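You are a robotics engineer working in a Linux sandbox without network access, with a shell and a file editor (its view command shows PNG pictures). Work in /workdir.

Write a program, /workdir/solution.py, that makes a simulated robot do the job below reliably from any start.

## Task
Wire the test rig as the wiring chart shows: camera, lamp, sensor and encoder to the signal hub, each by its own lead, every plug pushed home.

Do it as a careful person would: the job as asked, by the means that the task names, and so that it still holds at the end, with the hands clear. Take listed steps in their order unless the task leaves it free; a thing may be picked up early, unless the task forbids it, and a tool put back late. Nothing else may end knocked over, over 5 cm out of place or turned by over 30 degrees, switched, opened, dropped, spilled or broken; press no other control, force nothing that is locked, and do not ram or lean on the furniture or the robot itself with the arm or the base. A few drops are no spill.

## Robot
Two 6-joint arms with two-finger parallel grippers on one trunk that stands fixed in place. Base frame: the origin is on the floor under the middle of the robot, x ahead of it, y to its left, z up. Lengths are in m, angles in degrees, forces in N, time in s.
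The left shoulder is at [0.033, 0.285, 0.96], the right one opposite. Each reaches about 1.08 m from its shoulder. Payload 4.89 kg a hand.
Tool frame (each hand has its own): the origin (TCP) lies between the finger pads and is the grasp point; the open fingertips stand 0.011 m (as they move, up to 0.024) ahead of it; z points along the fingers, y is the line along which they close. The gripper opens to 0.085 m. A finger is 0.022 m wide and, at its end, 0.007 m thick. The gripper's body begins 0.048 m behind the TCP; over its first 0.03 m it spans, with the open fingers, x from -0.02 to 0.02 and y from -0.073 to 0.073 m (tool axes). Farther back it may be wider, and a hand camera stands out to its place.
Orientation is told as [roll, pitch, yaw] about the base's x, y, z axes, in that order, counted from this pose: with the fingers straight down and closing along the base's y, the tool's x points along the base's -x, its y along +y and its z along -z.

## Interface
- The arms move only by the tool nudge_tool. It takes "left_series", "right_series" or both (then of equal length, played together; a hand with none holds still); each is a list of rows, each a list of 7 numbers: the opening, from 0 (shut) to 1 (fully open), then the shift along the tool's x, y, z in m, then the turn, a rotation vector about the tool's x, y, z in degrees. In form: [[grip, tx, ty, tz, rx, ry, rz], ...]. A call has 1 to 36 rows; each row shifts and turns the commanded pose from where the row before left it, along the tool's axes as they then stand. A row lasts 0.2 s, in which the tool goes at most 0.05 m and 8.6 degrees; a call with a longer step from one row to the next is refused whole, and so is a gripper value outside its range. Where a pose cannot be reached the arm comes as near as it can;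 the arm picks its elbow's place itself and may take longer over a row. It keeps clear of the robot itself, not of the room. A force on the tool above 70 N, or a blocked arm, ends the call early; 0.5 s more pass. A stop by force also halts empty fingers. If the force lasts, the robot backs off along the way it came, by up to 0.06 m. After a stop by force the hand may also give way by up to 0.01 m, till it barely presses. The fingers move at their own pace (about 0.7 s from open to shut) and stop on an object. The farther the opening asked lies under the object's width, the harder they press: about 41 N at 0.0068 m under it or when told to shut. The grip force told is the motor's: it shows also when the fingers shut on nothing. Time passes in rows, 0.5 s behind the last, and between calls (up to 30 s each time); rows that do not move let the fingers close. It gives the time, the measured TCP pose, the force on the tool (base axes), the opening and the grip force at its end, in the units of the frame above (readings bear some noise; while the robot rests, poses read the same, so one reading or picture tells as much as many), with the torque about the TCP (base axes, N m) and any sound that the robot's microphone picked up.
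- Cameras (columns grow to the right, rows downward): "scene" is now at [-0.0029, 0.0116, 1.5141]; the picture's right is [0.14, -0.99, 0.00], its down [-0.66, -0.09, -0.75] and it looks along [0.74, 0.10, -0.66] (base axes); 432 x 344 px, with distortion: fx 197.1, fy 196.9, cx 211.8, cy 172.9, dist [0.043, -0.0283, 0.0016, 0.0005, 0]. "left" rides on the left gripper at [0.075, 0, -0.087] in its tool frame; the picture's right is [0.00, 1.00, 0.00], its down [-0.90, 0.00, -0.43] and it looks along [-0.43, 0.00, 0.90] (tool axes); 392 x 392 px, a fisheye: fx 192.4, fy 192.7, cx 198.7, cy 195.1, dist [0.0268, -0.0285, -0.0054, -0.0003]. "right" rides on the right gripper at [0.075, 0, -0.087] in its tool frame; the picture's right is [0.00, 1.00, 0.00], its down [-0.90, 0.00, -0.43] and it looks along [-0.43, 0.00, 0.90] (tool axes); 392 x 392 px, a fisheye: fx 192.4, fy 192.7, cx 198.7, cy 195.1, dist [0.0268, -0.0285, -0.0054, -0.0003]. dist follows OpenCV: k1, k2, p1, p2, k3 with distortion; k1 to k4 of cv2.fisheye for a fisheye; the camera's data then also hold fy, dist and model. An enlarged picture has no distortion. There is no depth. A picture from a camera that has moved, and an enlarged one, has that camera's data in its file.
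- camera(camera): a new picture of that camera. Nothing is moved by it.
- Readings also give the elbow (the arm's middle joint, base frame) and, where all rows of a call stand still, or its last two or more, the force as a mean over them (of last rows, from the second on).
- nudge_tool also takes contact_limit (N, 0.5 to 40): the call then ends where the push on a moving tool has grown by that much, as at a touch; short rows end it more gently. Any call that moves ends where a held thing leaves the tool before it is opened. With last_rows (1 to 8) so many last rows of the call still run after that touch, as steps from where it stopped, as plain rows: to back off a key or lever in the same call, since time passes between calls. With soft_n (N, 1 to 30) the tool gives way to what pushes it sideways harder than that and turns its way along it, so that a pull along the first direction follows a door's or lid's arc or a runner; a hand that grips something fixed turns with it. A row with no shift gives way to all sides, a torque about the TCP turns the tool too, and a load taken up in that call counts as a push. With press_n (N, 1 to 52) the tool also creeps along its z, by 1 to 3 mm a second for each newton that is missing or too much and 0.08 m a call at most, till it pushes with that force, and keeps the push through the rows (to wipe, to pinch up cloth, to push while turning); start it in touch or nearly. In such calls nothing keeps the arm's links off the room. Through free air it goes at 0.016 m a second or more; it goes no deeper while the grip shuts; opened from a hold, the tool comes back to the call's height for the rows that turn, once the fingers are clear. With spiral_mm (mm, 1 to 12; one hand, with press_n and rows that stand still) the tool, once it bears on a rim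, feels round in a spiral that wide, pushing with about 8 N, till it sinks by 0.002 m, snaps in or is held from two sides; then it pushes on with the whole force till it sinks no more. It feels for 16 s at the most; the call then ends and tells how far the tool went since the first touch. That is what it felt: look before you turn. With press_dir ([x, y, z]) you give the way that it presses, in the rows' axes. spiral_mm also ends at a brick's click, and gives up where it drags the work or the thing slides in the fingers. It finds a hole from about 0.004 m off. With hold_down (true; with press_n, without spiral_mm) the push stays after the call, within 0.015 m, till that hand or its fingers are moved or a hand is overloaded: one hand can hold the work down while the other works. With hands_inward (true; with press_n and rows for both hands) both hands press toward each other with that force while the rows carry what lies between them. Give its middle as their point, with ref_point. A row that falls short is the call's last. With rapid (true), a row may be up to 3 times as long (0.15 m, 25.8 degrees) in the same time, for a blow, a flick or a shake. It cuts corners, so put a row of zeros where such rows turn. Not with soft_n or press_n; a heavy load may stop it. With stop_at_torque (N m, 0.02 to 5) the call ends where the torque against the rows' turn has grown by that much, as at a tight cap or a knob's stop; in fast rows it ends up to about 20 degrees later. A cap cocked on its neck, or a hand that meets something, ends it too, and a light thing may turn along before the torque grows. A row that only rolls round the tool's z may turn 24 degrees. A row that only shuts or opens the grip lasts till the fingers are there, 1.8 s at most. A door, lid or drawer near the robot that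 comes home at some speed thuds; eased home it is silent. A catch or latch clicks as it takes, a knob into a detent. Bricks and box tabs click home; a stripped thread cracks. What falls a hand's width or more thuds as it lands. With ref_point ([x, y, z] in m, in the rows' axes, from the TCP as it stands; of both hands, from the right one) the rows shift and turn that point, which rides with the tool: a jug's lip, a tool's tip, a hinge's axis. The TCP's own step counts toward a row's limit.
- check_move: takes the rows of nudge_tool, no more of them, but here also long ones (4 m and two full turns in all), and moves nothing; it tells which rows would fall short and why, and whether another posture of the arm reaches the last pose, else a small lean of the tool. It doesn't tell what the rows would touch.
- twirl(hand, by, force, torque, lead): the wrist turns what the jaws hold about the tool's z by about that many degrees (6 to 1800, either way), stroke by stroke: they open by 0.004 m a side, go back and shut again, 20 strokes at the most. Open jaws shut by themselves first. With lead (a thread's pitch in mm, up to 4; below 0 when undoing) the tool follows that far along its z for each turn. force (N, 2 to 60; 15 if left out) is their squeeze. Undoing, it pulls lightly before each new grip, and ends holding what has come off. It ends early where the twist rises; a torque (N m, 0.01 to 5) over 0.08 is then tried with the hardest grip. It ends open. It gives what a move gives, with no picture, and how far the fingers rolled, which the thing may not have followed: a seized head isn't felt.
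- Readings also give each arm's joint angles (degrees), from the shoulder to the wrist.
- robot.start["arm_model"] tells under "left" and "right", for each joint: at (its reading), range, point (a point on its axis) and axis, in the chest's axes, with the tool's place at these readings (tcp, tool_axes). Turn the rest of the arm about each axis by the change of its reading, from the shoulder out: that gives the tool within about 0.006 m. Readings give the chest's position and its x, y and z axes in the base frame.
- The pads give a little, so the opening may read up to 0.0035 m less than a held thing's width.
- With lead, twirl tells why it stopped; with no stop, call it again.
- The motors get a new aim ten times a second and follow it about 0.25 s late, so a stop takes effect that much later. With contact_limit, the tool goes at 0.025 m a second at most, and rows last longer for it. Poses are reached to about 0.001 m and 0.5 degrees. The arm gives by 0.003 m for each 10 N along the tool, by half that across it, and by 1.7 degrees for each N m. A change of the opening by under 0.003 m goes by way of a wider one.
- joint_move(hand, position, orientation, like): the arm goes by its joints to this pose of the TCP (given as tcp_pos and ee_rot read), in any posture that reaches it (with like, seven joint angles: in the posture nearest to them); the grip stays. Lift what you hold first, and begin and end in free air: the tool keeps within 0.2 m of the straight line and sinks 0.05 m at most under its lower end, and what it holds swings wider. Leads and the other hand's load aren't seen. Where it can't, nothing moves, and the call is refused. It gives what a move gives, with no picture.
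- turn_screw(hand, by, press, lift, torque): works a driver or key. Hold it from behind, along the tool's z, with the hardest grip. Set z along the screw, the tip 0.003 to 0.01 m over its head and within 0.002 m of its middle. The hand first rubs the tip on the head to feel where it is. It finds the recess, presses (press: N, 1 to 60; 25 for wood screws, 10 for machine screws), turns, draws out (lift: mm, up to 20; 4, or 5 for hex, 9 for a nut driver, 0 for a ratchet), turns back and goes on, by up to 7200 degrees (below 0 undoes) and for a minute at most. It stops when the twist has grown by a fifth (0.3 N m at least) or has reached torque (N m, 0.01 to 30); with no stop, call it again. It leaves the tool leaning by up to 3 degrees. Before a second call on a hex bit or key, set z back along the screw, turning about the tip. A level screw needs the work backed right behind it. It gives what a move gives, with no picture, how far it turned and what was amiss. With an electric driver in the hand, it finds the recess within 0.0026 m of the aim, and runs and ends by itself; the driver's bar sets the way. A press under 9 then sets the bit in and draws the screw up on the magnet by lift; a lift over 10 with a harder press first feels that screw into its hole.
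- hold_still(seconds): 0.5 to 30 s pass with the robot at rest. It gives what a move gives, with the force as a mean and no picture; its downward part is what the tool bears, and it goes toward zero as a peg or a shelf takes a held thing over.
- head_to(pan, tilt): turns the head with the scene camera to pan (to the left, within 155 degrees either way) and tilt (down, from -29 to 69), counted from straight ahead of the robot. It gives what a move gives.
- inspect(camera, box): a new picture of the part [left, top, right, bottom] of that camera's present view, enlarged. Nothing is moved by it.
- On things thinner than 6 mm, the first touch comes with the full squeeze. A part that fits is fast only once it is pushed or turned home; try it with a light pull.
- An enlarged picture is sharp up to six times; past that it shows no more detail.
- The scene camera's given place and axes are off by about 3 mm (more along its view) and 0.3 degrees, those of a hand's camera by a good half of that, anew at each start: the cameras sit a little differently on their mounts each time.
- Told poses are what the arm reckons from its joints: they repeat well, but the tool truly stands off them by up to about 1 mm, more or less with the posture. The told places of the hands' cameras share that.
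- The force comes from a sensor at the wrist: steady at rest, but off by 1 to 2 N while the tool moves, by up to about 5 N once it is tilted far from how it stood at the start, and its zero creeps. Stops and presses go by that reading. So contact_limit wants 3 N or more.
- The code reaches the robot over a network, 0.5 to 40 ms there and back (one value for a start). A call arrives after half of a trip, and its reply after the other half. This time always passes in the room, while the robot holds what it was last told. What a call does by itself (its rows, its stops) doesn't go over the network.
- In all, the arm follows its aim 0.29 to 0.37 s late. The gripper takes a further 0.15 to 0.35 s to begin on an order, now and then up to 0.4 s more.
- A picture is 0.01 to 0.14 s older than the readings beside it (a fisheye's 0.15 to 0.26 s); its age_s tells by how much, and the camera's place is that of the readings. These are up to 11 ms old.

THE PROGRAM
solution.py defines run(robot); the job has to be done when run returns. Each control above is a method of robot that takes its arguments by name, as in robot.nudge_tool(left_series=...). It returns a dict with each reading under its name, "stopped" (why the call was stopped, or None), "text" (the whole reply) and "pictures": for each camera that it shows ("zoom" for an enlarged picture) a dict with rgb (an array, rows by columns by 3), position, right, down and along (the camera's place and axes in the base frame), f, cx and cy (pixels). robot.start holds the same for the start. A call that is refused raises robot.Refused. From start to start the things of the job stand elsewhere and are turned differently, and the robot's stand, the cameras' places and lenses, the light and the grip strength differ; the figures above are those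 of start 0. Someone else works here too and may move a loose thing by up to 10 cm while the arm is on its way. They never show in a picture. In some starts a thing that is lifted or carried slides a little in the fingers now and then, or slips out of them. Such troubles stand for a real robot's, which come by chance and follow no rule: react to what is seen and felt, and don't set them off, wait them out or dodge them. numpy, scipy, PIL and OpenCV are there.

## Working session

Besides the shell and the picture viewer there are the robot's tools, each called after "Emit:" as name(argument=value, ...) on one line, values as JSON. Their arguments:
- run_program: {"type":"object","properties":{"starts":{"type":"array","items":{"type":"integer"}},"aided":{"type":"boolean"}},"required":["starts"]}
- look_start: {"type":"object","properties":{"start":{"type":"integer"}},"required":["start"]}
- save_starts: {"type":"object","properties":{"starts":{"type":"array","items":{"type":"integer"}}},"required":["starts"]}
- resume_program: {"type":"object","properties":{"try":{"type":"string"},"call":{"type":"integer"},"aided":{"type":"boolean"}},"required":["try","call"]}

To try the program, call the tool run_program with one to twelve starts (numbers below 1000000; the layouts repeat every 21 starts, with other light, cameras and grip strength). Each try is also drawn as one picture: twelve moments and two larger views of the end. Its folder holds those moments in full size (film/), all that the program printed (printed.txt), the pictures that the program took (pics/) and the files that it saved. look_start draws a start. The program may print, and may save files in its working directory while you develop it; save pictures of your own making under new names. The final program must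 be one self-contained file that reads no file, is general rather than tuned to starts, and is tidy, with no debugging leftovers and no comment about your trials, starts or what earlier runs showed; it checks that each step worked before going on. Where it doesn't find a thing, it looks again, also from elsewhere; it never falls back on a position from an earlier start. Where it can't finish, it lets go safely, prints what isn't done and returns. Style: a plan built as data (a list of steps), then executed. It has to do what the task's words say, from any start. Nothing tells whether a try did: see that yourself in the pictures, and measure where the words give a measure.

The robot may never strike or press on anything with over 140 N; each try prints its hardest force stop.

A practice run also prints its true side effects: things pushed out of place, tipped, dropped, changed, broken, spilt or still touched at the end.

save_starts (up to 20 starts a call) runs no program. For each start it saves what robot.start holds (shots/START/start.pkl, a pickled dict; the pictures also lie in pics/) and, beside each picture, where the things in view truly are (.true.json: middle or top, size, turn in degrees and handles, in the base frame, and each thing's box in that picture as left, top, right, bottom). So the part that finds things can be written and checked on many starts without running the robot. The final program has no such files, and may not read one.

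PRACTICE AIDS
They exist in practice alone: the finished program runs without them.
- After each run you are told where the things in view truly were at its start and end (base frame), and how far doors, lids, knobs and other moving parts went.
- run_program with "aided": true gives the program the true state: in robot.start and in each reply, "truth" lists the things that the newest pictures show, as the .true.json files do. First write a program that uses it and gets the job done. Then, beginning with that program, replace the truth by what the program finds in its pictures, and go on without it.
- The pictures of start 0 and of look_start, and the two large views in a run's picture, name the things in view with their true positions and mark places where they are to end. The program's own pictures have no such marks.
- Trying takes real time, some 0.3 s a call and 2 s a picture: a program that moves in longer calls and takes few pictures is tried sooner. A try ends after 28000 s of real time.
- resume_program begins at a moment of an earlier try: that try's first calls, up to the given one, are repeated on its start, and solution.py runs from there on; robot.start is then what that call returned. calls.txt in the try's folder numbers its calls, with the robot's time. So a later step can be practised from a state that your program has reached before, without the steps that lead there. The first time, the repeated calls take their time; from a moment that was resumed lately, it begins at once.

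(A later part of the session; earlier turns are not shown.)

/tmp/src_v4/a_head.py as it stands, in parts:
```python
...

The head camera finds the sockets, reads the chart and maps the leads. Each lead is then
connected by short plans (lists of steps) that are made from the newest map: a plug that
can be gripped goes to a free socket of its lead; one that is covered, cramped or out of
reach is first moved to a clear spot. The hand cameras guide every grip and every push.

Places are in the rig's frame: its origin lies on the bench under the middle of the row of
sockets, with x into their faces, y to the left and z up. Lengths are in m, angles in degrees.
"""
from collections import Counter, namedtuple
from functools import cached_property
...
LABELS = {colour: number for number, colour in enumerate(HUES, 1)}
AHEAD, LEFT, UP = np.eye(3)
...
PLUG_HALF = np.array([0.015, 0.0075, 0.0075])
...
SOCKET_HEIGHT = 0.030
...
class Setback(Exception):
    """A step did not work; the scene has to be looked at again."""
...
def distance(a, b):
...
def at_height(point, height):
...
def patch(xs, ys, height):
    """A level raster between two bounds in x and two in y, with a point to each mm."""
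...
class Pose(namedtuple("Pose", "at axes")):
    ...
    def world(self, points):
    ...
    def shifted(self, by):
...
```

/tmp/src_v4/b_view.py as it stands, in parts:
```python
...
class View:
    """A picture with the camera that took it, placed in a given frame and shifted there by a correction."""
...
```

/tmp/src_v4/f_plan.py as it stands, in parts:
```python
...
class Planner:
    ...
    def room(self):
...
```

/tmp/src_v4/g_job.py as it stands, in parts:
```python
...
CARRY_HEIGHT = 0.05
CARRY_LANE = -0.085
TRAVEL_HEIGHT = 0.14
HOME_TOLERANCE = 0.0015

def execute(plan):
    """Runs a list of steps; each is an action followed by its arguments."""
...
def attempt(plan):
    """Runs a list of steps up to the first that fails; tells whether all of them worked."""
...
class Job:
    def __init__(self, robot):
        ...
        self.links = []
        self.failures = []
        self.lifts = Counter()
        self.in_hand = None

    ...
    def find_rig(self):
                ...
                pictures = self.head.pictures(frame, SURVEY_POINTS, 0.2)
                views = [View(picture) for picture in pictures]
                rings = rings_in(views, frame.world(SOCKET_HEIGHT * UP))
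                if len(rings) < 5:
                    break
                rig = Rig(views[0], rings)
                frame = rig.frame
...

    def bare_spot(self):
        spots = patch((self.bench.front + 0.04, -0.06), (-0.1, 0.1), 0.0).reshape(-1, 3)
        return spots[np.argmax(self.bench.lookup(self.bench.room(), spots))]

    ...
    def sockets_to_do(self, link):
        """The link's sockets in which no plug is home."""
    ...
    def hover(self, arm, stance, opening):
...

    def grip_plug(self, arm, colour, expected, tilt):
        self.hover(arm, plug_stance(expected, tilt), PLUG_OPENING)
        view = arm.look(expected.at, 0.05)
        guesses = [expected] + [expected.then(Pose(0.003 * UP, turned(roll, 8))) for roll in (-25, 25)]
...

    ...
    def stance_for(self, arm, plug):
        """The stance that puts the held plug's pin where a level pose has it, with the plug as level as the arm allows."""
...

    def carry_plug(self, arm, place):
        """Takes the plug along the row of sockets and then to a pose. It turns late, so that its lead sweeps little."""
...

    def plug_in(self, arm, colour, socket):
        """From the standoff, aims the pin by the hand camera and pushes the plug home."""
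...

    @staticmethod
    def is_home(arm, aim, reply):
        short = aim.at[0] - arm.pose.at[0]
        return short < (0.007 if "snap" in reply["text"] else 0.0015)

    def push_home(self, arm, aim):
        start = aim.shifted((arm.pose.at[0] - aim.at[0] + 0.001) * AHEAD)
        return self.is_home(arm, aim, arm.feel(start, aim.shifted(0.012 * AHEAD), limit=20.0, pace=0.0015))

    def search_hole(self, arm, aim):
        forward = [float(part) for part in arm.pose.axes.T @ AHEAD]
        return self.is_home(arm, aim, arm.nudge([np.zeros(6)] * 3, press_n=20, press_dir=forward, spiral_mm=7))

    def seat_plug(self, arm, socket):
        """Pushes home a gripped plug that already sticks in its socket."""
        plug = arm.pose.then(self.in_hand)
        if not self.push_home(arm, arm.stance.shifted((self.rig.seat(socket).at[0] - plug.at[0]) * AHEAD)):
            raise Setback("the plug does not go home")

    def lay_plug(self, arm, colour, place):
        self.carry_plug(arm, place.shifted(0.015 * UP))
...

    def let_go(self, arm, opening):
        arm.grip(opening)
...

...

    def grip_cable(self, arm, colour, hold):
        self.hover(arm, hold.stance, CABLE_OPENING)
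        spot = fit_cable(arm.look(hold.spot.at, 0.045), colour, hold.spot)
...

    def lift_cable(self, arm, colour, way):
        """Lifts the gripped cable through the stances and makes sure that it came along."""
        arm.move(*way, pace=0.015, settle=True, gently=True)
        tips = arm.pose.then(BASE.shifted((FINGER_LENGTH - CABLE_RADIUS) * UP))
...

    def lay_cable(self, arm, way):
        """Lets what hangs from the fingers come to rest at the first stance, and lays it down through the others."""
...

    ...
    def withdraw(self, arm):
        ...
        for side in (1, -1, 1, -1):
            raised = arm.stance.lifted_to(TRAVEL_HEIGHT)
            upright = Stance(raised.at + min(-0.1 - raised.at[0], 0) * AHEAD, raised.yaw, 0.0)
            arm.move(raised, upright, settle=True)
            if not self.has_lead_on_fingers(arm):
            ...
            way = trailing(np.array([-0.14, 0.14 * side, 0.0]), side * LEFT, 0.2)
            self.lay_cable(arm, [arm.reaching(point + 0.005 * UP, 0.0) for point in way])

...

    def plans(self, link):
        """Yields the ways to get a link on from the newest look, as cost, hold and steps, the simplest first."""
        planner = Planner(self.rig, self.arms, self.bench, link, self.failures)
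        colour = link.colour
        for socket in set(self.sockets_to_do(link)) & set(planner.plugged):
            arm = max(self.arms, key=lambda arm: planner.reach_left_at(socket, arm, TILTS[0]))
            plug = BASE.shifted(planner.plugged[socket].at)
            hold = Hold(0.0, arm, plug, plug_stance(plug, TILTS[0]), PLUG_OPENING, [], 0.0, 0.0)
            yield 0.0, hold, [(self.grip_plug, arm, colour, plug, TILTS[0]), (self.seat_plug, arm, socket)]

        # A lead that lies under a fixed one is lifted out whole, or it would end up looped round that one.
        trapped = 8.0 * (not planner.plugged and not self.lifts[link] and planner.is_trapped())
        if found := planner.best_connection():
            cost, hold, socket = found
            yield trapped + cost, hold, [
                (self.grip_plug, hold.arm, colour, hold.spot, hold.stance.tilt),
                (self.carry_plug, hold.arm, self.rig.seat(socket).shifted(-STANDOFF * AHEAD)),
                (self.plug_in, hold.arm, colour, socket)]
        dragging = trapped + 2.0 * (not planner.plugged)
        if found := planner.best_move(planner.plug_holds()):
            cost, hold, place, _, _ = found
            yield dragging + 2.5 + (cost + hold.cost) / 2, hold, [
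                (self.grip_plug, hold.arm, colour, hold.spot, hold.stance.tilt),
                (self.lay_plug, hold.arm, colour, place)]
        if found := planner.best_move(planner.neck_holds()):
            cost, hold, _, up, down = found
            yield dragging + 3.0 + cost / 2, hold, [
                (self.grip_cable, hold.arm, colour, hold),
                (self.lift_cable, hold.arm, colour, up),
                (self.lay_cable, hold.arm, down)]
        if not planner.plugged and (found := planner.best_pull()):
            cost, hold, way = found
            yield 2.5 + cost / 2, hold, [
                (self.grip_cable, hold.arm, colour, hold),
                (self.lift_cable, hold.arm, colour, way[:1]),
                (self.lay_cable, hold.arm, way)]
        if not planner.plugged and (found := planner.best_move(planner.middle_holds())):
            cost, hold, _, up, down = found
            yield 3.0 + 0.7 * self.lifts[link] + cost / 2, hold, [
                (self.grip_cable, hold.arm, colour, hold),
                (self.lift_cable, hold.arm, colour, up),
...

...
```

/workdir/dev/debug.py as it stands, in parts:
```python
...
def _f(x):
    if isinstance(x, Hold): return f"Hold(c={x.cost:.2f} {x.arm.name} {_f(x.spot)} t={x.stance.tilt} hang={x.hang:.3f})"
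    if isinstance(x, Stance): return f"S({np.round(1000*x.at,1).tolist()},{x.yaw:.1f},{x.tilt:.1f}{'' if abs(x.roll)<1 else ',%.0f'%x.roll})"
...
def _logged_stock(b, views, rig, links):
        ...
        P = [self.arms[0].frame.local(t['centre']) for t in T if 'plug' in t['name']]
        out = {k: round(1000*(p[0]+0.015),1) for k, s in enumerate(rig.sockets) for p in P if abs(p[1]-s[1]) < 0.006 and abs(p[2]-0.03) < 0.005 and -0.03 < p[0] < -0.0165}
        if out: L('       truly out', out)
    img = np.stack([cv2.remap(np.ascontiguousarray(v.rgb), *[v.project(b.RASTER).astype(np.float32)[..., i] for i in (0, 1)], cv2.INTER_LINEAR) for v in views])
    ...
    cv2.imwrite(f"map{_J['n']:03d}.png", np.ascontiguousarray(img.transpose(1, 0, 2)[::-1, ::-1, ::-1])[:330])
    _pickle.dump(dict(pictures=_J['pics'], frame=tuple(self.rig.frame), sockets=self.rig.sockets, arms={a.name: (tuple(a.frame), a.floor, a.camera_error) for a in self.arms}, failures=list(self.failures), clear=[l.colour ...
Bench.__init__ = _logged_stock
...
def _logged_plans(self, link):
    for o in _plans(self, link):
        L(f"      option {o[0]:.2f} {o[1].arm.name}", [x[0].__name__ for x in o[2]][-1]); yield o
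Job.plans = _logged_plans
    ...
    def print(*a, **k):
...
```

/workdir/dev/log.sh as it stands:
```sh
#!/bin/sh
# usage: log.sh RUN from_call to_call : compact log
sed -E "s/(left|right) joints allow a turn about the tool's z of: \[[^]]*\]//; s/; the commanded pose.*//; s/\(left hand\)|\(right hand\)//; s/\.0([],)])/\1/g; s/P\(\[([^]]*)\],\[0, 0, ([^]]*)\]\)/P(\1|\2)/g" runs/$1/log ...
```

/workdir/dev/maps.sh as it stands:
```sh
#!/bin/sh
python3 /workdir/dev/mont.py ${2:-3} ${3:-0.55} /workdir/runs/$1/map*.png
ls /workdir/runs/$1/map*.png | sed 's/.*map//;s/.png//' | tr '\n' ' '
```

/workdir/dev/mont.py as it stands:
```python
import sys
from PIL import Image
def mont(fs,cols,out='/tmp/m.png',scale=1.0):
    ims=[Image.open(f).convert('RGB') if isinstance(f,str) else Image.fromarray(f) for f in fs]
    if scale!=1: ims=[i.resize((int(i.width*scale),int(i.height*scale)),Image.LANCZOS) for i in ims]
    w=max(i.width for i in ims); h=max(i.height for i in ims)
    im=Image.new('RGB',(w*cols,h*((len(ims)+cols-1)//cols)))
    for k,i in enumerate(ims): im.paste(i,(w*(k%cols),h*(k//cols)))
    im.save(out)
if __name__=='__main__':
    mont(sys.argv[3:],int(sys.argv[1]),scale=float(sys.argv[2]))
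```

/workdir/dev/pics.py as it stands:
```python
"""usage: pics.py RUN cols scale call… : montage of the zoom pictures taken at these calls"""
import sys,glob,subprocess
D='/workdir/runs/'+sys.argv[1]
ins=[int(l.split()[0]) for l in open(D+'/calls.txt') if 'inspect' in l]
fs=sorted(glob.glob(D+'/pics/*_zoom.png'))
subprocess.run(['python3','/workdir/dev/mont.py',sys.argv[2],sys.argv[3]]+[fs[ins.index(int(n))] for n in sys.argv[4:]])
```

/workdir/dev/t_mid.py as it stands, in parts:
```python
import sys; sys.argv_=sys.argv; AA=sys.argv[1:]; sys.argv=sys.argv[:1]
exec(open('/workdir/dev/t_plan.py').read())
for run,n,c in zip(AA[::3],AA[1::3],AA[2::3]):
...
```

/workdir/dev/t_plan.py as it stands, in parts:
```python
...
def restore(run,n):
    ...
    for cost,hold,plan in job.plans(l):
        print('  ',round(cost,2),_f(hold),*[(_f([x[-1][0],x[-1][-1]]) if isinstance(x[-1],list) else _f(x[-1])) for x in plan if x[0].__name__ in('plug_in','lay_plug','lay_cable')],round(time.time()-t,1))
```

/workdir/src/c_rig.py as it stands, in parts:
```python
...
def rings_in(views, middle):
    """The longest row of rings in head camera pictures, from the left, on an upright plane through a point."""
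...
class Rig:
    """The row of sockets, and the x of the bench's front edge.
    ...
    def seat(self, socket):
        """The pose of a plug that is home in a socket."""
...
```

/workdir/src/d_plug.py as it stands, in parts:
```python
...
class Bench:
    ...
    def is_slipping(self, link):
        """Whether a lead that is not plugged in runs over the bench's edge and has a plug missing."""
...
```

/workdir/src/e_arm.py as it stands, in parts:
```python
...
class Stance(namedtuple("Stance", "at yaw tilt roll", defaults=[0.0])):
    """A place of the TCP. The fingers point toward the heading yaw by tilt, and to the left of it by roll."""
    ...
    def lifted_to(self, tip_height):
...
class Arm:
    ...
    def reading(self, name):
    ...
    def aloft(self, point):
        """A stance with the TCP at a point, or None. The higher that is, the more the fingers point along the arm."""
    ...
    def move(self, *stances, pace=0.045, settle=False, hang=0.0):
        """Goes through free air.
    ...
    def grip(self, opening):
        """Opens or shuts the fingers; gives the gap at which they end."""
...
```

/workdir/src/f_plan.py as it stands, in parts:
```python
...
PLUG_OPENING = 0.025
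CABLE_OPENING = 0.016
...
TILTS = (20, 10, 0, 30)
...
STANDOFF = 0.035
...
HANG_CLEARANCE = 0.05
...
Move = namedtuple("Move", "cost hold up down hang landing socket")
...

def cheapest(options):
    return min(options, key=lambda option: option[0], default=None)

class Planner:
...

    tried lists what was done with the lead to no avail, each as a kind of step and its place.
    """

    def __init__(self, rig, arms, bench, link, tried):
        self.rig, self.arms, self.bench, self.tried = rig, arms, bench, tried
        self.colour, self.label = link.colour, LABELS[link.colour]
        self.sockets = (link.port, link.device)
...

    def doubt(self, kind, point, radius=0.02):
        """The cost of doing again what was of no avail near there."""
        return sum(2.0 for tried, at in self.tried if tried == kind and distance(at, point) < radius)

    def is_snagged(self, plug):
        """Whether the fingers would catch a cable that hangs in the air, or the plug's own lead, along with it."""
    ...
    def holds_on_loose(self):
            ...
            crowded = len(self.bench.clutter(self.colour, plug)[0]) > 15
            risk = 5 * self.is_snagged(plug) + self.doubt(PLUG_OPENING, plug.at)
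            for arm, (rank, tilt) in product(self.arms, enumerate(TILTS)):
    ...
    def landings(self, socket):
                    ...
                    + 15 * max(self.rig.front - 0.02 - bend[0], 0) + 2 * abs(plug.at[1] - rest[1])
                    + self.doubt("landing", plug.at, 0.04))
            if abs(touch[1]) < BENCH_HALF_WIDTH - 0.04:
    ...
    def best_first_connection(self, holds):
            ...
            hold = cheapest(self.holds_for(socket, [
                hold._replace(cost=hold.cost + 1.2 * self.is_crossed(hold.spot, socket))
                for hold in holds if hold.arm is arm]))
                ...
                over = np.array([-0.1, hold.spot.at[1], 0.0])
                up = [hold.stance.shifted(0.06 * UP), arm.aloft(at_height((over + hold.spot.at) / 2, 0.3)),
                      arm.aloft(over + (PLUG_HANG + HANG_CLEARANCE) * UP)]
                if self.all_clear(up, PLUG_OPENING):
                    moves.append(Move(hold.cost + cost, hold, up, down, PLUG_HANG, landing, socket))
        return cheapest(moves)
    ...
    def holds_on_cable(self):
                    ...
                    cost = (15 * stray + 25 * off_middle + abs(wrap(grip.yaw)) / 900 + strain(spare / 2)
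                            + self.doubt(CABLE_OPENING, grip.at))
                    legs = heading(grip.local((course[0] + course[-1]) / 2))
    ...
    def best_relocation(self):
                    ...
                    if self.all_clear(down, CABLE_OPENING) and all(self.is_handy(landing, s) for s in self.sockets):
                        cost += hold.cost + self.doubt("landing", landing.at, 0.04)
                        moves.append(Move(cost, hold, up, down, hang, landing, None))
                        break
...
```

```bash
cd /workdir && python3 - <<'E'
p='/workdir/src/f_plan.py'; s=open(p).read()
def rep(a,b,n=1):
    global s
    assert s.count(a)>=1, a
    s=s.replace(a,b)
rep('''    tried lists what was done with the lead to no avail, each as a kind of step and its place.
    """

    def __init__(self, rig, arms, bench, link, tried):
        self.rig, self.arms, self.bench, self.tried = rig, arms, bench, tried
''','''    failed lists the places at which a hold on the lead has failed, landed those to which it was laid before.
    """

    def __init__(self, rig, arms, bench, link, failed, landed):
        self.rig, self.arms, self.bench, self.failed, self.landed = rig, arms, bench, failed, landed
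''')
rep('''    def doubt(self, kind, point, radius=0.02):
        """The cost of doing again what was of no avail near there."""
        return sum(2.0 for tried, at in self.tried if tried == kind and distance(at, point) < radius)

''','')
rep('''def cheapest(options):''','''def doubt(point, tried, radius=0.02):
    """The cost of trying again near places that were tried to no avail."""
    return sum(2.0 for at in tried if distance(at, point) < radius)


def cheapest(options):''')
rep('self.doubt(PLUG_OPENING, plug.at)','doubt(plug.at, self.failed)')
rep('self.doubt(CABLE_OPENING, grip.at)','doubt(grip.at, self.failed)')
rep('self.doubt("landing", plug.at, 0.04)','doubt(plug.at, self.landed, 0.04)')
rep('self.doubt("landing", landing.at, 0.04)','doubt(landing.at, self.landed, 0.04)')
rep('1.2 * self.is_crossed','0.7 * self.is_crossed')
rep('Move(hold.cost + cost, hold, up, down, PLUG_HANG','Move(hold.cost + cost / 2, hold, up, down, PLUG_HANG')
rep('moves.append(Move(cost, hold, up, down, hang','moves.append(Move(cost / 2, hold, up, down, hang')
rep('''                up = [hold.stance.shifted(0.06 * UP), arm.aloft(at_height((over + hold.spot.at) / 2, 0.3)),
                      arm.aloft(over + (PLUG_HANG + HANG_CLEARANCE) * UP)]
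''','''                up = [hold.stance.shifted(0.06 * UP + min(-0.06 - hold.spot.at[0], 0) * AHEAD),
                      *(arm.aloft(over + height * UP) for height in (0.3, PLUG_HANG + HANG_CLEARANCE))]
''')
open(p,'w').write(s)

p='/workdir/src/a_head.py'; s=open(p).read()
rep('from collections import Counter, namedtuple','from collections import Counter, defaultdict, namedtuple')
rep('''The head camera finds the sockets, reads the chart and maps the leads. Each lead is then
connected by short plans (lists of steps) that are made from the newest map: a plug that
can be gripped goes to a free socket of its lead; one that is covered, cramped or out of
reach is first moved to a clear spot. The hand cameras guide every grip and every push.
''','''The head camera finds the sockets, reads the chart and maps the leads. Each lead is then
connected by short plans (lists of steps) that are made from the newest map. It is lifted by
one plug till it hangs free, and laid down on the way to that plug's socket so that the other
plug comes to lie on a clear spot; from there that one goes to the second socket. A lead whose
plugs are both covered is first moved by its cable. The hand cameras guide every grip and push.
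''')
open(p,'w').write(s)

p='/workdir/src/g_job.py'; s=open(p).read()
rep('HOME_TOLERANCE = 0.0015','HOME_TOLERANCE = 0.0008\nPLANS_IN_A_ROW = 8\nPLANS_PER_LEAD = 14')
rep('CARRY_LANE = -0.085\n','')
rep('''        self.failures = []
        self.lifts = Counter()
''','''        self.failed, self.landed = defaultdict(list), defaultdict(list)
        self.plans_run = Counter()
''')
rep('rig = Rig(views[0], rings)','rig = Rig(pictures, rings)')
rep('''                views = [View(picture) for picture in pictures]
                rings = rings_in(views, frame.world(SOCKET_HEIGHT * UP))
''','''                rings = rings_in([View(picture) for picture in pictures], frame.world(SOCKET_HEIGHT * UP))
''')
rep('''patch((self.bench.front + 0.04''','''patch((self.rig.front + 0.04''')
rep('self.bench.room(), spots','self.bench.room(LABELS.values()), spots')
rep('''    def grip_plug(self, arm, colour, expected, tilt):
        self.hover(arm, plug_stance(expected, tilt), PLUG_OPENING)
''','''    def grip_plug(self, colour, hold):
        arm, expected, tilt = hold.arm, hold.spot, hold.stance.tilt
        self.hover(arm, hold.stance, PLUG_OPENING)
''')
a=s.index('    def carry_plug(self, arm, place):'); b=s.index('    def plug_in(self')
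s=s[:a]+'''    @staticmethod
    def pull_plug(arm):
        arm.move(arm.stance.shifted(-0.03 * AHEAD), pace=0.005)

    @staticmethod
    def lift_plug(arm, colour, way, hang):
        """Lifts the plug through the stances and makes sure that it came along."""
        arm.move(*way, pace=0.025, hang=hang)
        if arm.reading("finger_gap") < PLUG_HALF[1]:
            raise Setback(f"the {colour} plug has left the fingers")

    def carry_plug(self, arm, way, hang, socket):
        """Takes the plug through the stances to the standoff before a socket."""
        goal = self.stance_for(arm, self.rig.seat(socket).shifted(-STANDOFF * AHEAD))
        arm.move(*way, goal.lifted_to(CARRY_HEIGHT), goal, pace=0.02, settle=True, hang=hang)

'''+s[b:]
a=s.index('    def lay_plug(self'); b=s.index('    def let_go(self')
s=s[:a]+s[b:]
rep('''    def grip_cable(self, arm, colour, hold):
''','''    def grip_cable(self, colour, hold):
        arm = hold.arm
''')
rep('def lift_cable(self, arm, colour, way):','def lift_cable(self, arm, colour, way, hang):')
rep('settle=True, gently=True)','settle=True, hang=hang)')
rep('def lay_cable(self, arm, way):','def lay_cable(self, arm, way, hang):')
rep('gently=True','hang=hang')
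rep('''            raised = arm.stance.lifted_to(TRAVEL_HEIGHT)
            upright = Stance(raised.at + min(-0.1 - raised.at[0], 0) * AHEAD, raised.yaw, 0.0)
''','''            raised = arm.stance.lifted_to(max(arm.stance.tip_height, TRAVEL_HEIGHT))
            upright = Stance(raised.at + min(-0.1 - raised.at[0], 0) * AHEAD, raised.yaw, 0.0).lifted_to(TRAVEL_HEIGHT)
''')
rep('for point in way])','for point in way], 0.2)')
a=s.index('    def plans(self, link):')
s=s[:a]+'''    def plans(self, link):
        """Yields the ways to get a link on from the newest look, as cost, hold and steps, the simplest first."""
        planner = Planner(self.rig, self.arms, self.bench, link, self.failed[link], self.landed[link])
        colour, again = link.colour, len(self.landed[link])

        def first_connection(move):
            arm = move.hold.arm
            return [(self.grip_plug, colour, move.hold),
                    *[(self.pull_plug, arm) for _ in planner.plugged],
                    (self.lift_plug, arm, colour, move.up, move.hang),
                    (self.lift_plug, arm, colour, move.down[:1], move.hang),
                    (self.carry_plug, arm, move.down[1:], move.hang, move.socket),
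                    (self.landed[link].append, move.landing.at),
                    (self.plug_in, arm, colour, move.socket)]

        for socket in set(self.sockets_to_do(link)) & set(planner.plugged):
            if hold := cheapest(planner.holds_on_plugged(socket)):
                yield hold.cost, hold, [(self.grip_plug, colour, hold), (self.seat_plug, hold.arm, socket)]
        if len(planner.plugged) == 1:
            taken, = planner.plugged
            socket = planner.other_socket(taken)
            if hold := cheapest(planner.holds_for(socket, planner.holds_on_loose())):
                yield hold.cost, hold, [
                    (self.grip_plug, colour, hold),
                    (self.lift_plug, hold.arm, colour, [hold.stance.lifted_to(CARRY_HEIGHT)], 0.0),
                    (self.carry_plug, hold.arm, [], 0.0, socket),
                    (self.plug_in, hold.arm, colour, socket)]
            if move := planner.best_first_connection(list(planner.holds_on_plugged(taken))):
                yield 2.5 + 0.7 * again + move.cost, move.hold, first_connection(move)
        if not planner.plugged:
            if move := planner.best_first_connection(list(planner.holds_on_loose())):
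                yield move.cost, move.hold, first_connection(move)
            if move := planner.best_relocation():
                yield 4.5 + 0.7 * again + move.cost, move.hold, [
                    (self.grip_cable, colour, move.hold),
                    (self.lift_cable, move.hold.arm, colour, move.up, move.hang),
                    (self.lay_cable, move.hold.arm, move.down, move.hang),
                    (self.landed[link].append, move.landing.at)]

    def next_plan(self, link):
        """The best plan for a link, or None. Where the head's look gives none, the hands look in turn."""
        for arm in (None, *self.arms):
            if arm:
                attempt([(self.survey_by_hand, arm)])
                attempt([(self.park, arm)])
            options = []
            for option in self.plans(link):
                options.append(option)
                if option[0] < 2.5:
                    break
            if options:
                return cheapest(options)
        attempt([(self.survey,)])
        return None

    def set_down(self, arm):
        """Sets down what the shut hand may hold, well in from the bench's edge."""
        stance = arm.stance
        if stance.tip_height > 0.012 and arm.reading("finger_gap") > 0.001:
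            over = stance.shifted((-0.1 - stance.at[0]) * AHEAD)
            inward = -0.7 * np.sign(stance.at[1]) * stance.tip_height * LEFT
            down = Stance(over.at + inward, stance.yaw, min(stance.tilt, TILTS[0])).lifted_to(0.004)
            self.lay_cable(arm, [over, down], 0.0)

    def advance(self, link):
        """Runs the best plan for a link, clears the hand and looks again; tells whether there was a plan."""
        self.plans_run[link] += 1
        found = self.plans_run[link] <= PLANS_PER_LEAD and self.next_plan(link)
        if found:
            _, hold, plan = found
            if not attempt(plan):
                self.failed[link].append(hold.spot.at)
                if hold.arm.opening == 0.0:
                    attempt([(self.set_down, hold.arm)])
            for step in ((self.let_go, hold.arm, hold.opening), (self.withdraw, hold.arm),
                         (self.park, hold.arm), (self.survey,)):
                attempt([step])
        return bool(found)

    def connect(self, link):
        """Works on a link until both of its plugs are seen to be home. A lead that is about to fall is secured first."""
        for _ in range(PLANS_IN_A_ROW):
            for other in self.links:
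                if other != link and self.bench.is_slipping(other):
                    self.advance(other)
            if not self.sockets_to_do(link) or not self.advance(link):
                return


def run(robot):
    job = Job(robot)
    preparation = [(job.park, arm) for arm in job.arms] + [(job.find_rig,), (job.survey,)]
    preparation += [(step, arm) for arm in job.arms
                    for step in (job.centre_camera, job.sight_rig, job.feel_bench, job.park)]
    if attempt(preparation):
        # Before each link those before it are checked again, and in the end all of them.
        execute([(job.connect, link) for count in range(1, len(job.links) + 3) for link in job.links[:count]])
    undone = [link.colour for link in job.links if job.bench is None or job.sockets_to_do(link)]
    if undone or not job.links:
        print("not done:", ", ".join(f"the {colour} lead" for colour in undone) or "all leads")
    else:
        print("all leads are connected as the chart shows")

'''
open(p,'w').write(s)

p='/workdir/dev/debug.py'; s=open(p).read()
rep(''' t={x.stance.tilt} hang={x.hang:.3f})"''',''' t={x.stance.tilt})"''')
rep("failures=list(self.failures), clear=[l.colour for l in self.lifts.elements()]","front=rig.front, failed={l.colour: list(v) for l, v in self.failed.items()}, landed={l.colour: list(v) for l, v in self.landed.items()}")
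rep('''[x[0].__name__ for x in o[2]][-1])''','''[x[0].__name__ for x in o[2]][1])''')
rep("-0.03 < p[0] < -0.0165}","-0.03 < p[0] < -0.0175}")
rep("round(1000*(p[0]+0.015),1)","round(1000*float(p[0]+0.015),1)")
open(p,'w').write(s)
for p in ('/workdir/dev/resume.py','/workdir/dev/t_plan.py'):
    s=open(p).read()
    import re
    s=re.sub(r"job.failures ?= ?d\['failures'\];.*","rig.front = d.get('front', -0.237)\n    for l in job.links: job.failed[l] = d.get('failed', {}).get(l.colour, []); job.landed[l] = d.get('landed', {}).get(l.colour, [])",s)
    if 't_plan' in p:
        a=s.index("        print('  ',round(cost,2)")
        s=s[:a]+"        print('  ',round(cost,2),_f(hold),[x[0].__name__ for x in plan][1],*[_f(x[-1]) for x in plan if x[0].__name__ in('plug_in','append')],round(time.time()-t,1))\n"
    open(p,'w').write(s)
E
./build.sh && cat > dev/t_first.py <<'E'
"""plans for all links from the first survey of runs"""
import sys; A=sys.argv[1:]; sys.argv=['x']
exec(open('/workdir/dev/t_plan.py').read().split("if __name__")[0])
for run in A:
    ns=sorted(int(f[-7:-4]) for f in glob.glob(f'/workdir/runs/{run}/stock*.pkl'))
    job=restore(run,ns[0]); out=[]
    for l in job.links:
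        t=time.time(); o=[]
        for cost,hold,plan in job.plans(l):
            o.append(f"{cost:.1f}{hold.arm.name[0]}"+''.join((f">{x[-1]}" if x[0].__name__=='plug_in' else f"@{1000*x[-1][0]:.0f},{1000*x[-1][1]:.0f}") for x in plan if x[0].__name__ in('plug_in','append')))
        out.append(f"{l.colour[0]}[{' '.join(o)}]{time.time()-t:.0f}s")
    print(run[4:],*out)
E
python3 dev/t_first.py $(ls runs | grep -E "^(018|011)_") 010_start1 010_start2 010_start4 010_start14 009_start17
```

```text
1604 solution.py
start0 b[0.0l@-136,45>0 4.8r@-157,60]0s y[1.1r@-143,-106>1 5.9r@-145,-315]0s g[0.2l@-102,85>6 6.3l@-85,75]0s r[0.6l@-161,-237>5 5.0l@-145,135]0s
start12 b[0.1l@-123,278>2 5.6r@-157,-75]0s y[0.6r@-155,188>4 6.6r@-121,-135]0s g[0.3l@-112,-4>6 6.9l@-157,15]0s r[0.9l@-125,-265>5 5.7l@-157,195]1s
start3 b[0.1l@-151,21>0 4.9r@-121,-15]0s y[1.3r@-163,33>1 6.3r@-157,-330]0s g[0.0r@-106,60>6 5.6l@-97,270]0s r[0.1l@-155,-288>5 7.4r@-157,45]0s
start5 b[0.0l@-136,46>0 5.0r@-121,45]0s y[0.4r@-165,87>4 5.6r@-157,90]0s g[0.5r@-116,84>6 5.2l@-97,90]0s r[0.3r@-143,-351>5 7.3l@-157,-30]0s
start6 b[0.1l@-118,19>0 4.9r@-157,-30]0s y[0.1r@-158,-18>1 5.7r@-121,-300]0s g[0.2r@-161,-8>6 5.2l@-157,-240]0s r[0.0r@-136,-289>5 5.1l@-157,-240]0s
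start7 b[0.0l@-136,45>0 4.8l@-121,15]0s y[0.8l@-96,-123>1 5.8r@-157,-300]0s g[0.4l@-102,85>6 5.8l@-85,330]0s r[0.4l@-146,-338>5 5.5l@-157,105]0s
start10 b[0.1l@-148,9>0 5.2r@-121,-30]0s y[0.5l@-110,-21>1 5.2r@-109,-60]0s g[0.2l@-110,21>6 5.1l@-121,-60]0s r[0.0r@-110,-69>7 5.9l@-133,-60]0s
start11 b[0.0l@-123,57>0 5.2r@-157,75]0s y[1.0l@-131,69>1 5.7r@-121,-330]0s g[0.2l@-151,68>6 5.6l@-85,75]0s r[0.1l@-151,-313>5 5.2l@-157,105]0s
start13 b[0.3l@-100,-8>0 5.5r@-85,75]0s y[1.3r@-115,103>4 5.8r@-157,-270]1s g[0.9l@-98,111>6 7.2l@-157,60]0s r[0.1r@-143,-351>5 5.0l@-157,75]0s
start15 b[0.0l@-136,46>0 5.5l@-121,30]0s y[0.2l@-96,-123>1 4.9r@-109,-165]0s g[0.3l@-104,72>6 7.6l@-145,75]0s r[0.9l@-123,-278>5 6.9l@-157,75]0s
start16 b[0.0l@-134,33>0 5.0r@-121,15]0s y[0.8l@-109,-122>1 5.7r@-121,-285]0s g[0.6l@-155,43>6 6.1l@-85,105]0s r[0.4r@-143,-351>5 5.6l@-157,75]0s
start18 b[0.1l@-151,22>0 7.4r@-157,60]0s y[0.0r@-111,-9>1 5.0r@-109,-180]0s g[0.0r@-110,21>6 5.1l@-121,30]0s r[0.1r@-143,16>7 6.2l@-157,15]0s
start19 b[0.9r@-166,175>2 6.8r@-109,165]0s y[0.5l@-112,-109>1 7.5r@-109,30]0s g[1.2r@-114,97>6 5.5l@-121,270]0s r[0.1r@-151,-22>7 5.3l@-157,-30]0s
start3 b[0.1l@-148,9>0 4.9r@-121,-15]0s y[1.3l@-163,33>1 6.2r@-157,45]0s g[0.0r@-106,59>6 5.6l@-97,270]0s r[0.1l@-155,-288>5 7.1l@-157,-120]0s
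start8 b[0.1l@-143,-16>0 5.0l@-145,-60]0s y[0.4l@-96,-123>1 5.1r@-97,-180]0s g[0.1l@-125,-253>3 5.6l@-133,-330]0s r[0.0l@-110,-266>5 5.3l@-133,-330]0s
start9 b[0.1l@-151,22>0 5.1r@-121,0]0s y[0.4r@-165,87>4 6.0r@-157,60]0s g[0.1l@-106,59>6 5.7l@-85,60]0s r[0.9r@-141,-364>5 5.6l@-157,105]0s
start1 b[0.1l@-151,22>0 4.9r@-121,0]0s y[1.3l@-165,58>1 5.8r@-157,75]0s g[0.5r@-134,57>6 5.3l@-109,60]0s r[0.6l@-156,-275>5 5.1l@-157,120]0s
start2 b[0.0l@-136,45>0 4.8r@-121,30]0s y[0.7l@-115,42>1 6.5r@-121,-90]0s g[0.3l@-106,59>6 5.7l@-85,60]0s r[0.1l@-151,-313>5 6.6l@-157,60]0s
start4 b[0.0l@-109,279>2 5.6r@-121,300]0s y[0.2r@-123,266>4 5.0r@-97,-180]0s g[0.0r@-110,21>6 4.8l@-121,45]0s r[1.0r@-96,-368>5 6.6l@-133,75]0s
start14 b[0.8l@-109,279>2 5.2r@-157,-90]0s y[0.2l@-110,-21>1 6.1r@-85,0]0s g[1.6l@-143,-251>3 5.9l@-85,330]0s r[0.1r@-141,-364>5 5.8l@-157,45]0s
start17 b[0.1l@-151,313>2 4.8r@-121,-15]0s y[1.6l@-123,-121>1 6.3r@-157,-150]0s g[1.2l@-137,32>6 7.2l@-145,-75]0s r[0.0l@-136,-290>5 7.1l@-157,45]0s
```

Emit:
run_program(starts=[10,19,15], aided=true)

```text
start 10: the program ran to its end; ended at 577 s after 318 calls; force stops 0; side effects: none; picture: runs/023_start10/film.png
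truly, at the start (base frame, m): blue lead middle [0.619, -0.286, 0.743]; blue plug middle [0.682, -0.173, 0.747], turned 161.0 degrees; blue plug middle [0.637, -0.158, 0.747], turned 161.0 degrees; yellow lead middle [0.721, -0.271, 0.743]; yellow plug middle [0.78, -0.157, 0.747], turned 164.0 degrees; yellow plug middle [0.734, -0.143, 0.747], turned 164.0 degrees; green lead middle [0.787, 0.172, 0.743]; green plug middle [0.733, 0.066, 0.747], turned -31.0 degrees; green plug middle [0.774, 0.041, 0.747], turned -31.0 degrees; red lead middle [0.597, 0.279, 0.741]; red plug middle [0.634, 0.155, 0.747], turned 27.0 degrees; red plug middle [0.677, 0.178, 0.747], turned 27.0 degrees; wash bowl middle [0.7, 0.62, 0.938], turned 180.0 degrees
truly, at the end (base frame, m): blue lead middle [0.69, 0.186, 0.759]; blue plug middle [0.809, 0.09, 0.77], turned 90.0 degrees; blue plug middle [0.809, 0.275, 0.77], turned 90.0 degrees; yellow lead middle [0.69, 0.09, 0.755]; yellow plug middle [0.809, -0.01, 0.77], turned 90.0 degrees; yellow plug middle [0.809, 0.185, 0.77], turned 90.0 degrees; green lead middle [0.693, -0.076, 0.759]; green plug middle [0.808, -0.155, 0.77], turned 90.0 degrees; green plug middle [0.809, 0.039, 0.77], turned 90.0 degrees; red lead middle [0.703, -0.161, 0.77]; red plug middle [0.808, -0.06, 0.771], turned -90.0 degrees; red plug middle [0.809, -0.245, 0.77], turned -90.0 degrees; wash bowl middle [0.7, 0.62, 0.938], turned 180.0 degrees
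setback: the red cable is not where it was seen
setback: the red cable is not where it was seen
setback: the red cable is not where it was seen
setback: the red cable is not where it was seen
setback: the red cable is not where it was seen
setback: the red cable is not in the fingers
setback: the red cable is not where it was seen
setback: the red cable is not where it was seen
setback: the fingers came down on something
all leads are connected as the chart shows

start 19: the program ran to its end; ended at 387 s after 213 calls; force stops 0; side effects: none; picture: runs/023_start19/film.png
truly, at the start (base frame, m): blue lead middle [0.76, -0.357, 0.743]; blue plug middle [0.754, -0.229, 0.747], turned -167.0 degrees; blue plug middle [0.707, -0.24, 0.747], turned -167.0 degrees; yellow lead middle [0.772, -0.202, 0.744]; yellow plug middle [0.835, -0.094, 0.747], turned 156.0 degrees; yellow plug middle [0.791, -0.074, 0.747], turned 156.0 degrees; green lead middle [0.778, 0.191, 0.743]; green plug middle [0.782, 0.062, 0.747], turned 12.0 degrees; green plug middle [0.828, 0.072, 0.747], turned 12.0 degrees; red lead middle [0.757, 0.056, 0.744]; red plug middle [0.682, -0.047, 0.747], turned -26.0 degrees; red plug middle [0.725, -0.067, 0.747], turned -26.0 degrees; wash bowl middle [0.75, 0.57, 0.938], turned 180.0 degrees
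truly, at the end (base frame, m): blue lead middle [0.742, 0.118, 0.762]; blue plug middle [0.858, 0.039, 0.771], turned 90.0 degrees; blue plug middle [0.859, 0.224, 0.77], turned 90.0 degrees; yellow lead middle [0.74, 0.033, 0.758]; yellow plug middle [0.858, -0.06, 0.77], turned 90.0 degrees; yellow plug middle [0.859, 0.135, 0.77], turned 15.0 degrees; green lead middle [0.74, -0.103, 0.761]; green plug middle [0.858, -0.205, 0.77], turned 88.0 degrees; green plug middle [0.859, -0.01, 0.771], turned 90.0 degrees; red lead middle [0.739, -0.199, 0.755]; red plug middle [0.859, -0.295, 0.77], turned 90.0 degrees; red plug middle [0.859, -0.11, 0.77], turned 90.0 degrees; wash bowl middle [0.75, 0.57, 0.938], turned 180.0 degrees
all leads are connected as the chart shows

start 15: the program ran to its end; ended at 462 s after 245 calls; force stops 0; side effects: none; picture: runs/023_start15/film.png
truly, at the start (base frame, m): blue lead middle [0.623, -0.104, 0.743]; blue plug middle [0.708, -0.007, 0.747], turned 149.0 degrees; blue plug middle [0.666, 0.017, 0.747], turned 149.0 degrees; yellow lead middle [0.708, -0.224, 0.743]; yellow plug middle [0.755, -0.104, 0.747], turned 170.0 degrees; yellow plug middle [0.708, -0.095, 0.747], turned 170.0 degrees; green lead middle [0.754, 0.243, 0.745]; green plug middle [0.745, 0.116, 0.747], turned 7.0 degrees; green plug middle [0.795, 0.118, 0.747], turned 7.0 degrees; red lead middle [0.715, 0.258, 0.743]; red plug middle [0.633, 0.16, 0.747], turned -29.0 degrees; red plug middle [0.676, 0.136, 0.747], turned -25.0 degrees; wash bowl middle [0.7, 0.62, 0.938], turned 180.0 degrees
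truly, at the end (base frame, m): blue lead middle [0.69, 0.187, 0.754]; blue plug middle [0.809, 0.09, 0.77], turned 90.0 degrees; blue plug middle [0.808, 0.275, 0.771], turned 89.0 degrees; yellow lead middle [0.691, 0.085, 0.754]; yellow plug middle [0.809, -0.01, 0.77], turned 90.0 degrees; yellow plug middle [0.809, 0.185, 0.77], turned 90.0 degrees; green lead middle [0.703, -0.074, 0.761]; green plug middle [0.808, -0.155, 0.77], turned -67.0 degrees; green plug middle [0.809, 0.04, 0.77], turned 178.0 degrees; red lead middle [0.689, -0.151, 0.754]; red plug middle [0.809, -0.245, 0.77], turned 90.0 degrees; red plug middle [0.809, -0.06, 0.771], turned 90.0 degrees; wash bowl middle [0.7, 0.62, 0.938], turned 180.0 degrees
setback: the fingers came down on something
setback: the fingers shut to 0.0032 m, not on the red plug alone
all leads are connected as the chart shows
```

```bash
cd /workdir && cat > dev/steps.sh <<'E'
#!/usr/bin/env python3
"""usage: steps.sh RUN [from] [to] : one line per plan"""
import sys,re
lo=int(sys.argv[2]) if len(sys.argv)>2 else 0; hi=int(sys.argv[3]) if len(sys.argv)>3 else 9999
n=0; out=''
for l in open(f'/workdir/runs/{sys.argv[1]}/log.txt'):
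    m=re.search(r'#(\d+)',l)
    if m: n=int(m.group(1))
    if not lo<=n<=hi: continue
    l=re.sub(r'\.\d(?=[],])','',l)
    if m:=re.search(r'grip_(plug|cable) (\w+) Hold\(c=(\S+) (\w)\w+ P\(\[(-?\d+), (-?\d+), (-?\d+)\],\[\S+ \S+ (-?\d+)\]\) t=(\d+)',l):
        out+=f"\n#{n} {m[2]} {m[1]} {m[4]} ({m[5]},{m[6]}|{m[8]}) c{m[3]}"+(f" t{m[9]}" if m[9] not in('20',) and m[1]=='plug' else '')
    elif m:=re.search(r' append \[(-?\d+), (-?\d+)',l): out+=f" land({m[1]},{m[2]})"
    elif m:=re.search(r'(plug_in|seat_plug) .*(\d)$',l): out+=f" {m[1][:4]}>{m[2]}"
    elif 'pull_plug' in l: out+=' PULL'
    elif '>>>' in l: out+=' !'+l.split('>>> ')[1].strip().replace('setback: the ','')
    elif 'HOOK' in l: out+=' HOOKED'
    elif 'survey_by' in l: out+=' HANDLOOK'
    elif 'truly out' in l: out+=' out'+l.split('out')[1].strip()
    elif m:=re.search(r'heard:.*?((pop|thud).*?)( stopped|$)',l): out+=f" [{m[1].strip()}]"
    elif 'Traceback' in l or 'Error' in l: out+=' '+l.strip()
print(sys.argv[1]+out)
E
for s in 10 19 15; do dev/steps.sh 023_start$s; done; dev/maps.sh 023_start10 3 0.55
```

```text
023_start10
#28 blue plug r (-142,-187|68) c0.00 land(-124,265) plug>2
#48 blue plug l (-158,262|36) c0.00 plug>0
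#66 yellow plug r (-90,-156|76) c0.30 land(-110,-21) plug>1
#86 yellow plug l (-120,-30|-44) c0.00 plug>4
#104 green plug l (-92,51|-124) c0.11 land(-116,-55) plug>6
#125 green plug l (-122,-63|12) c0.00 plug>3
#143 red cable l (-207,282|115) c2.87 land(-85,-90)
#163 red cable r (-35,-369|-74) c0.44 !red cable is not where it was seen
#173 red cable r (-41,-347|-72) c1.07 !red cable is not where it was seen
#183 red cable r (-53,-392|-24) c1.34 !red cable is not where it was seen
#193 red cable r (-50,-312|-82) c1.95 !red cable is not where it was seen
#203 red cable r (-34,-368|-74) c2.44 !red cable is not where it was seen
#213 red cable r (-80,-380|-22) c2.01 !red cable is not in the fingers
#228 red cable r (-52,-288|-92) c2.59 !red cable is not where it was seen
#238 red cable r (-43,-340|-74) c3.19 !red cable is not where it was seen
#248 red cable r (-99,-372|-22) c2.51 !fingers came down on something
#260 red cable r (-135,-372|19) c4.13 land(-133,60)
#280 red plug r (-122,-242|92) c0.00 land(-127,-95) plug>7
#300 red plug l (-193,-88|12) c0.70 plug>5 !all leads are connected as the chart shows
023_start19
#28 blue plug r (-120,-192|100) c0.00 land(-166,174) plug>2
#48 blue plug l (-159,115|-12) c0.70 plug>0
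#66 yellow plug r (-96,-175|44) c0.70 t30 land(-111,-109) plug>1
#86 yellow plug l (-192,-107|-76) c0.00 plug>4
#104 green plug l (-45,106|-76) c1.50 t30 land(-110,-166) plug>3
#124 green plug r (-118,-171|-28) c0.00 plug>6
#142 red plug r (-141,-33|-132) c0.00 [pop] land(-110,-266) plug>5
#163 red plug r (-106,-262|-28) c0.00 plug>7
#181 green plug r (-15,-169|0) c0.00 seat>6
#195 green plug l (-162,54|68) c0.00 plug>3 !all leads are connected as the chart shows
023_start15
#28 blue plug l (-158,3|60) c0.00 land(-135,45) plug>0
#48 blue plug l (-134,60|-44) c0.00 plug>2
#66 yellow plug l (-117,-108|84) c0.03 land(-110,-21) plug>1
#87 yellow plug l (-100,13|-28) c0.00 plug>4
#105 green cable l (-105,266|-75) c2.59 land(-133,-75)
#124 green plug l (-145,-132|84) c0.00 land(-110,-166) plug>3
#145 green plug r (-213,-103|-60) c0.00 plug>6
#163 red plug l (-150,121|-116) c0.70 !fingers came down on something
#175 red plug l (-178,133|-116) c2.20 t30 !fingers shut to 0.0032 m, not on the red plug alone
#188 red cable l (-91,321|-31) c0.05 land(-133,-330)
#207 red plug r (-84,-316|-76) c0.00 land(-111,-253) plug>5
#227 red plug r (-113,-224|-36) c0.00 plug>7 !all leads are connected as the chart shows
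012 048 066 086 104 125 143 163 173 183 193 203 213 228 238 248 260 280 300 318 
```

View /tmp/m.png

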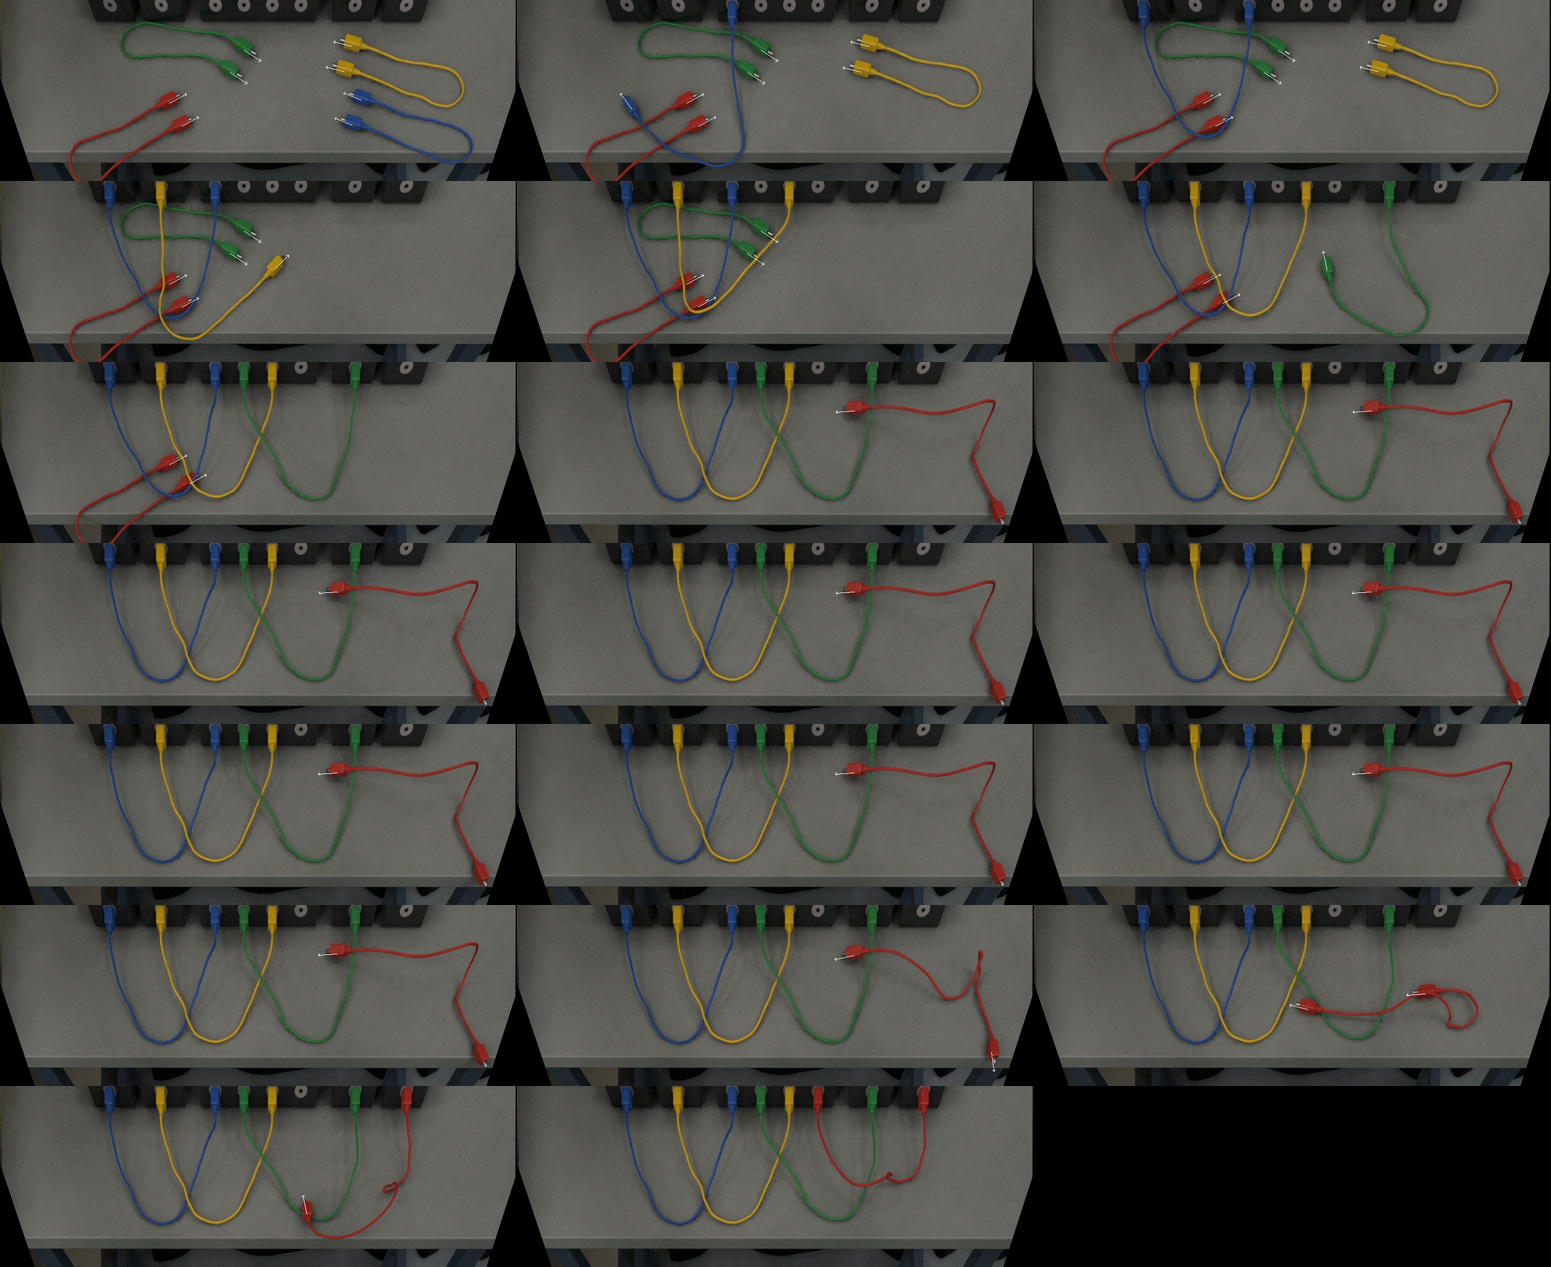

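```bash
cd /workdir && dev/log.sh 023_start19 142 152 | cut -c1-220; python3 dev/mont.py 3 0.55 runs/023_start19/map{048,066,086,142,163,181}.png runs/023_start15/map{105,124,145,163,188,207}.png; cp /tmp/m.png /tmp/m1.png; python3 dev/pics.py 023_start15 4 0.9 165 177;  python3 - <<'P'
from PIL import Image
a=Image.open('/tmp/m1.png');b=Image.open('/tmp/m.png')
c=Image.new('RGB',(max(a.width,b.width),a.height+b.height));c.paste(a,(0,0));c.paste(b,(0,a.height));c.save('/tmp/m.png')
P
```

```text
#142 stock front -0.237
       red in {} loose [(-141, -33, -132), (-121, 13, -92)]
#142 t=261.6 connect blue
#142 t=261.6 connect yellow
#142 t=261.6 connect green
#142 t=261.6 connect red
      option 0.01 right lift_plug
#142 t=261.6 grip_plug red Hold(c=0.00 right P(-141, -33, 7.5|-132) t=20)
      #144 fit P([-142.7, -33.4, 6.8],[0.4, -1.9, -130.8]) d=P([1.4, -0.9, -0.7],[0.4, -1.9, 1.2]) fill 1.00 cov 0.00 m 0.071
#147 t=273.4 lift_plug right red [S([-134.8, -26.1, 87.3],-132,20), S([-100, -33, 300],8.8,35), S([-100, -33, 544],26.3,65)] 0.494
      #148 right S([-99.4, -32.2, 373.3],13.8,43.8) F[-0.3, -1.3, -3.2] gap 0.0151 heard: pop 
#149 t=284.0 lift_plug right red [S([-50, -300, 544],6.4,65)] 0.494
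#150 t=288.0 carry_plug right [S([-50, -300, 494],6.3,64.1), S([-180.8, -226.6, 400],9.4,50), S([-268.1, -177.7, 250],3.5,27.5), S([-159, -126.3, 190],0,20)] 0.494 5
#152 t=300.5 append [-110.2, -266.2, 7.5]
#152 t=300.5 plug_in right red 5
```

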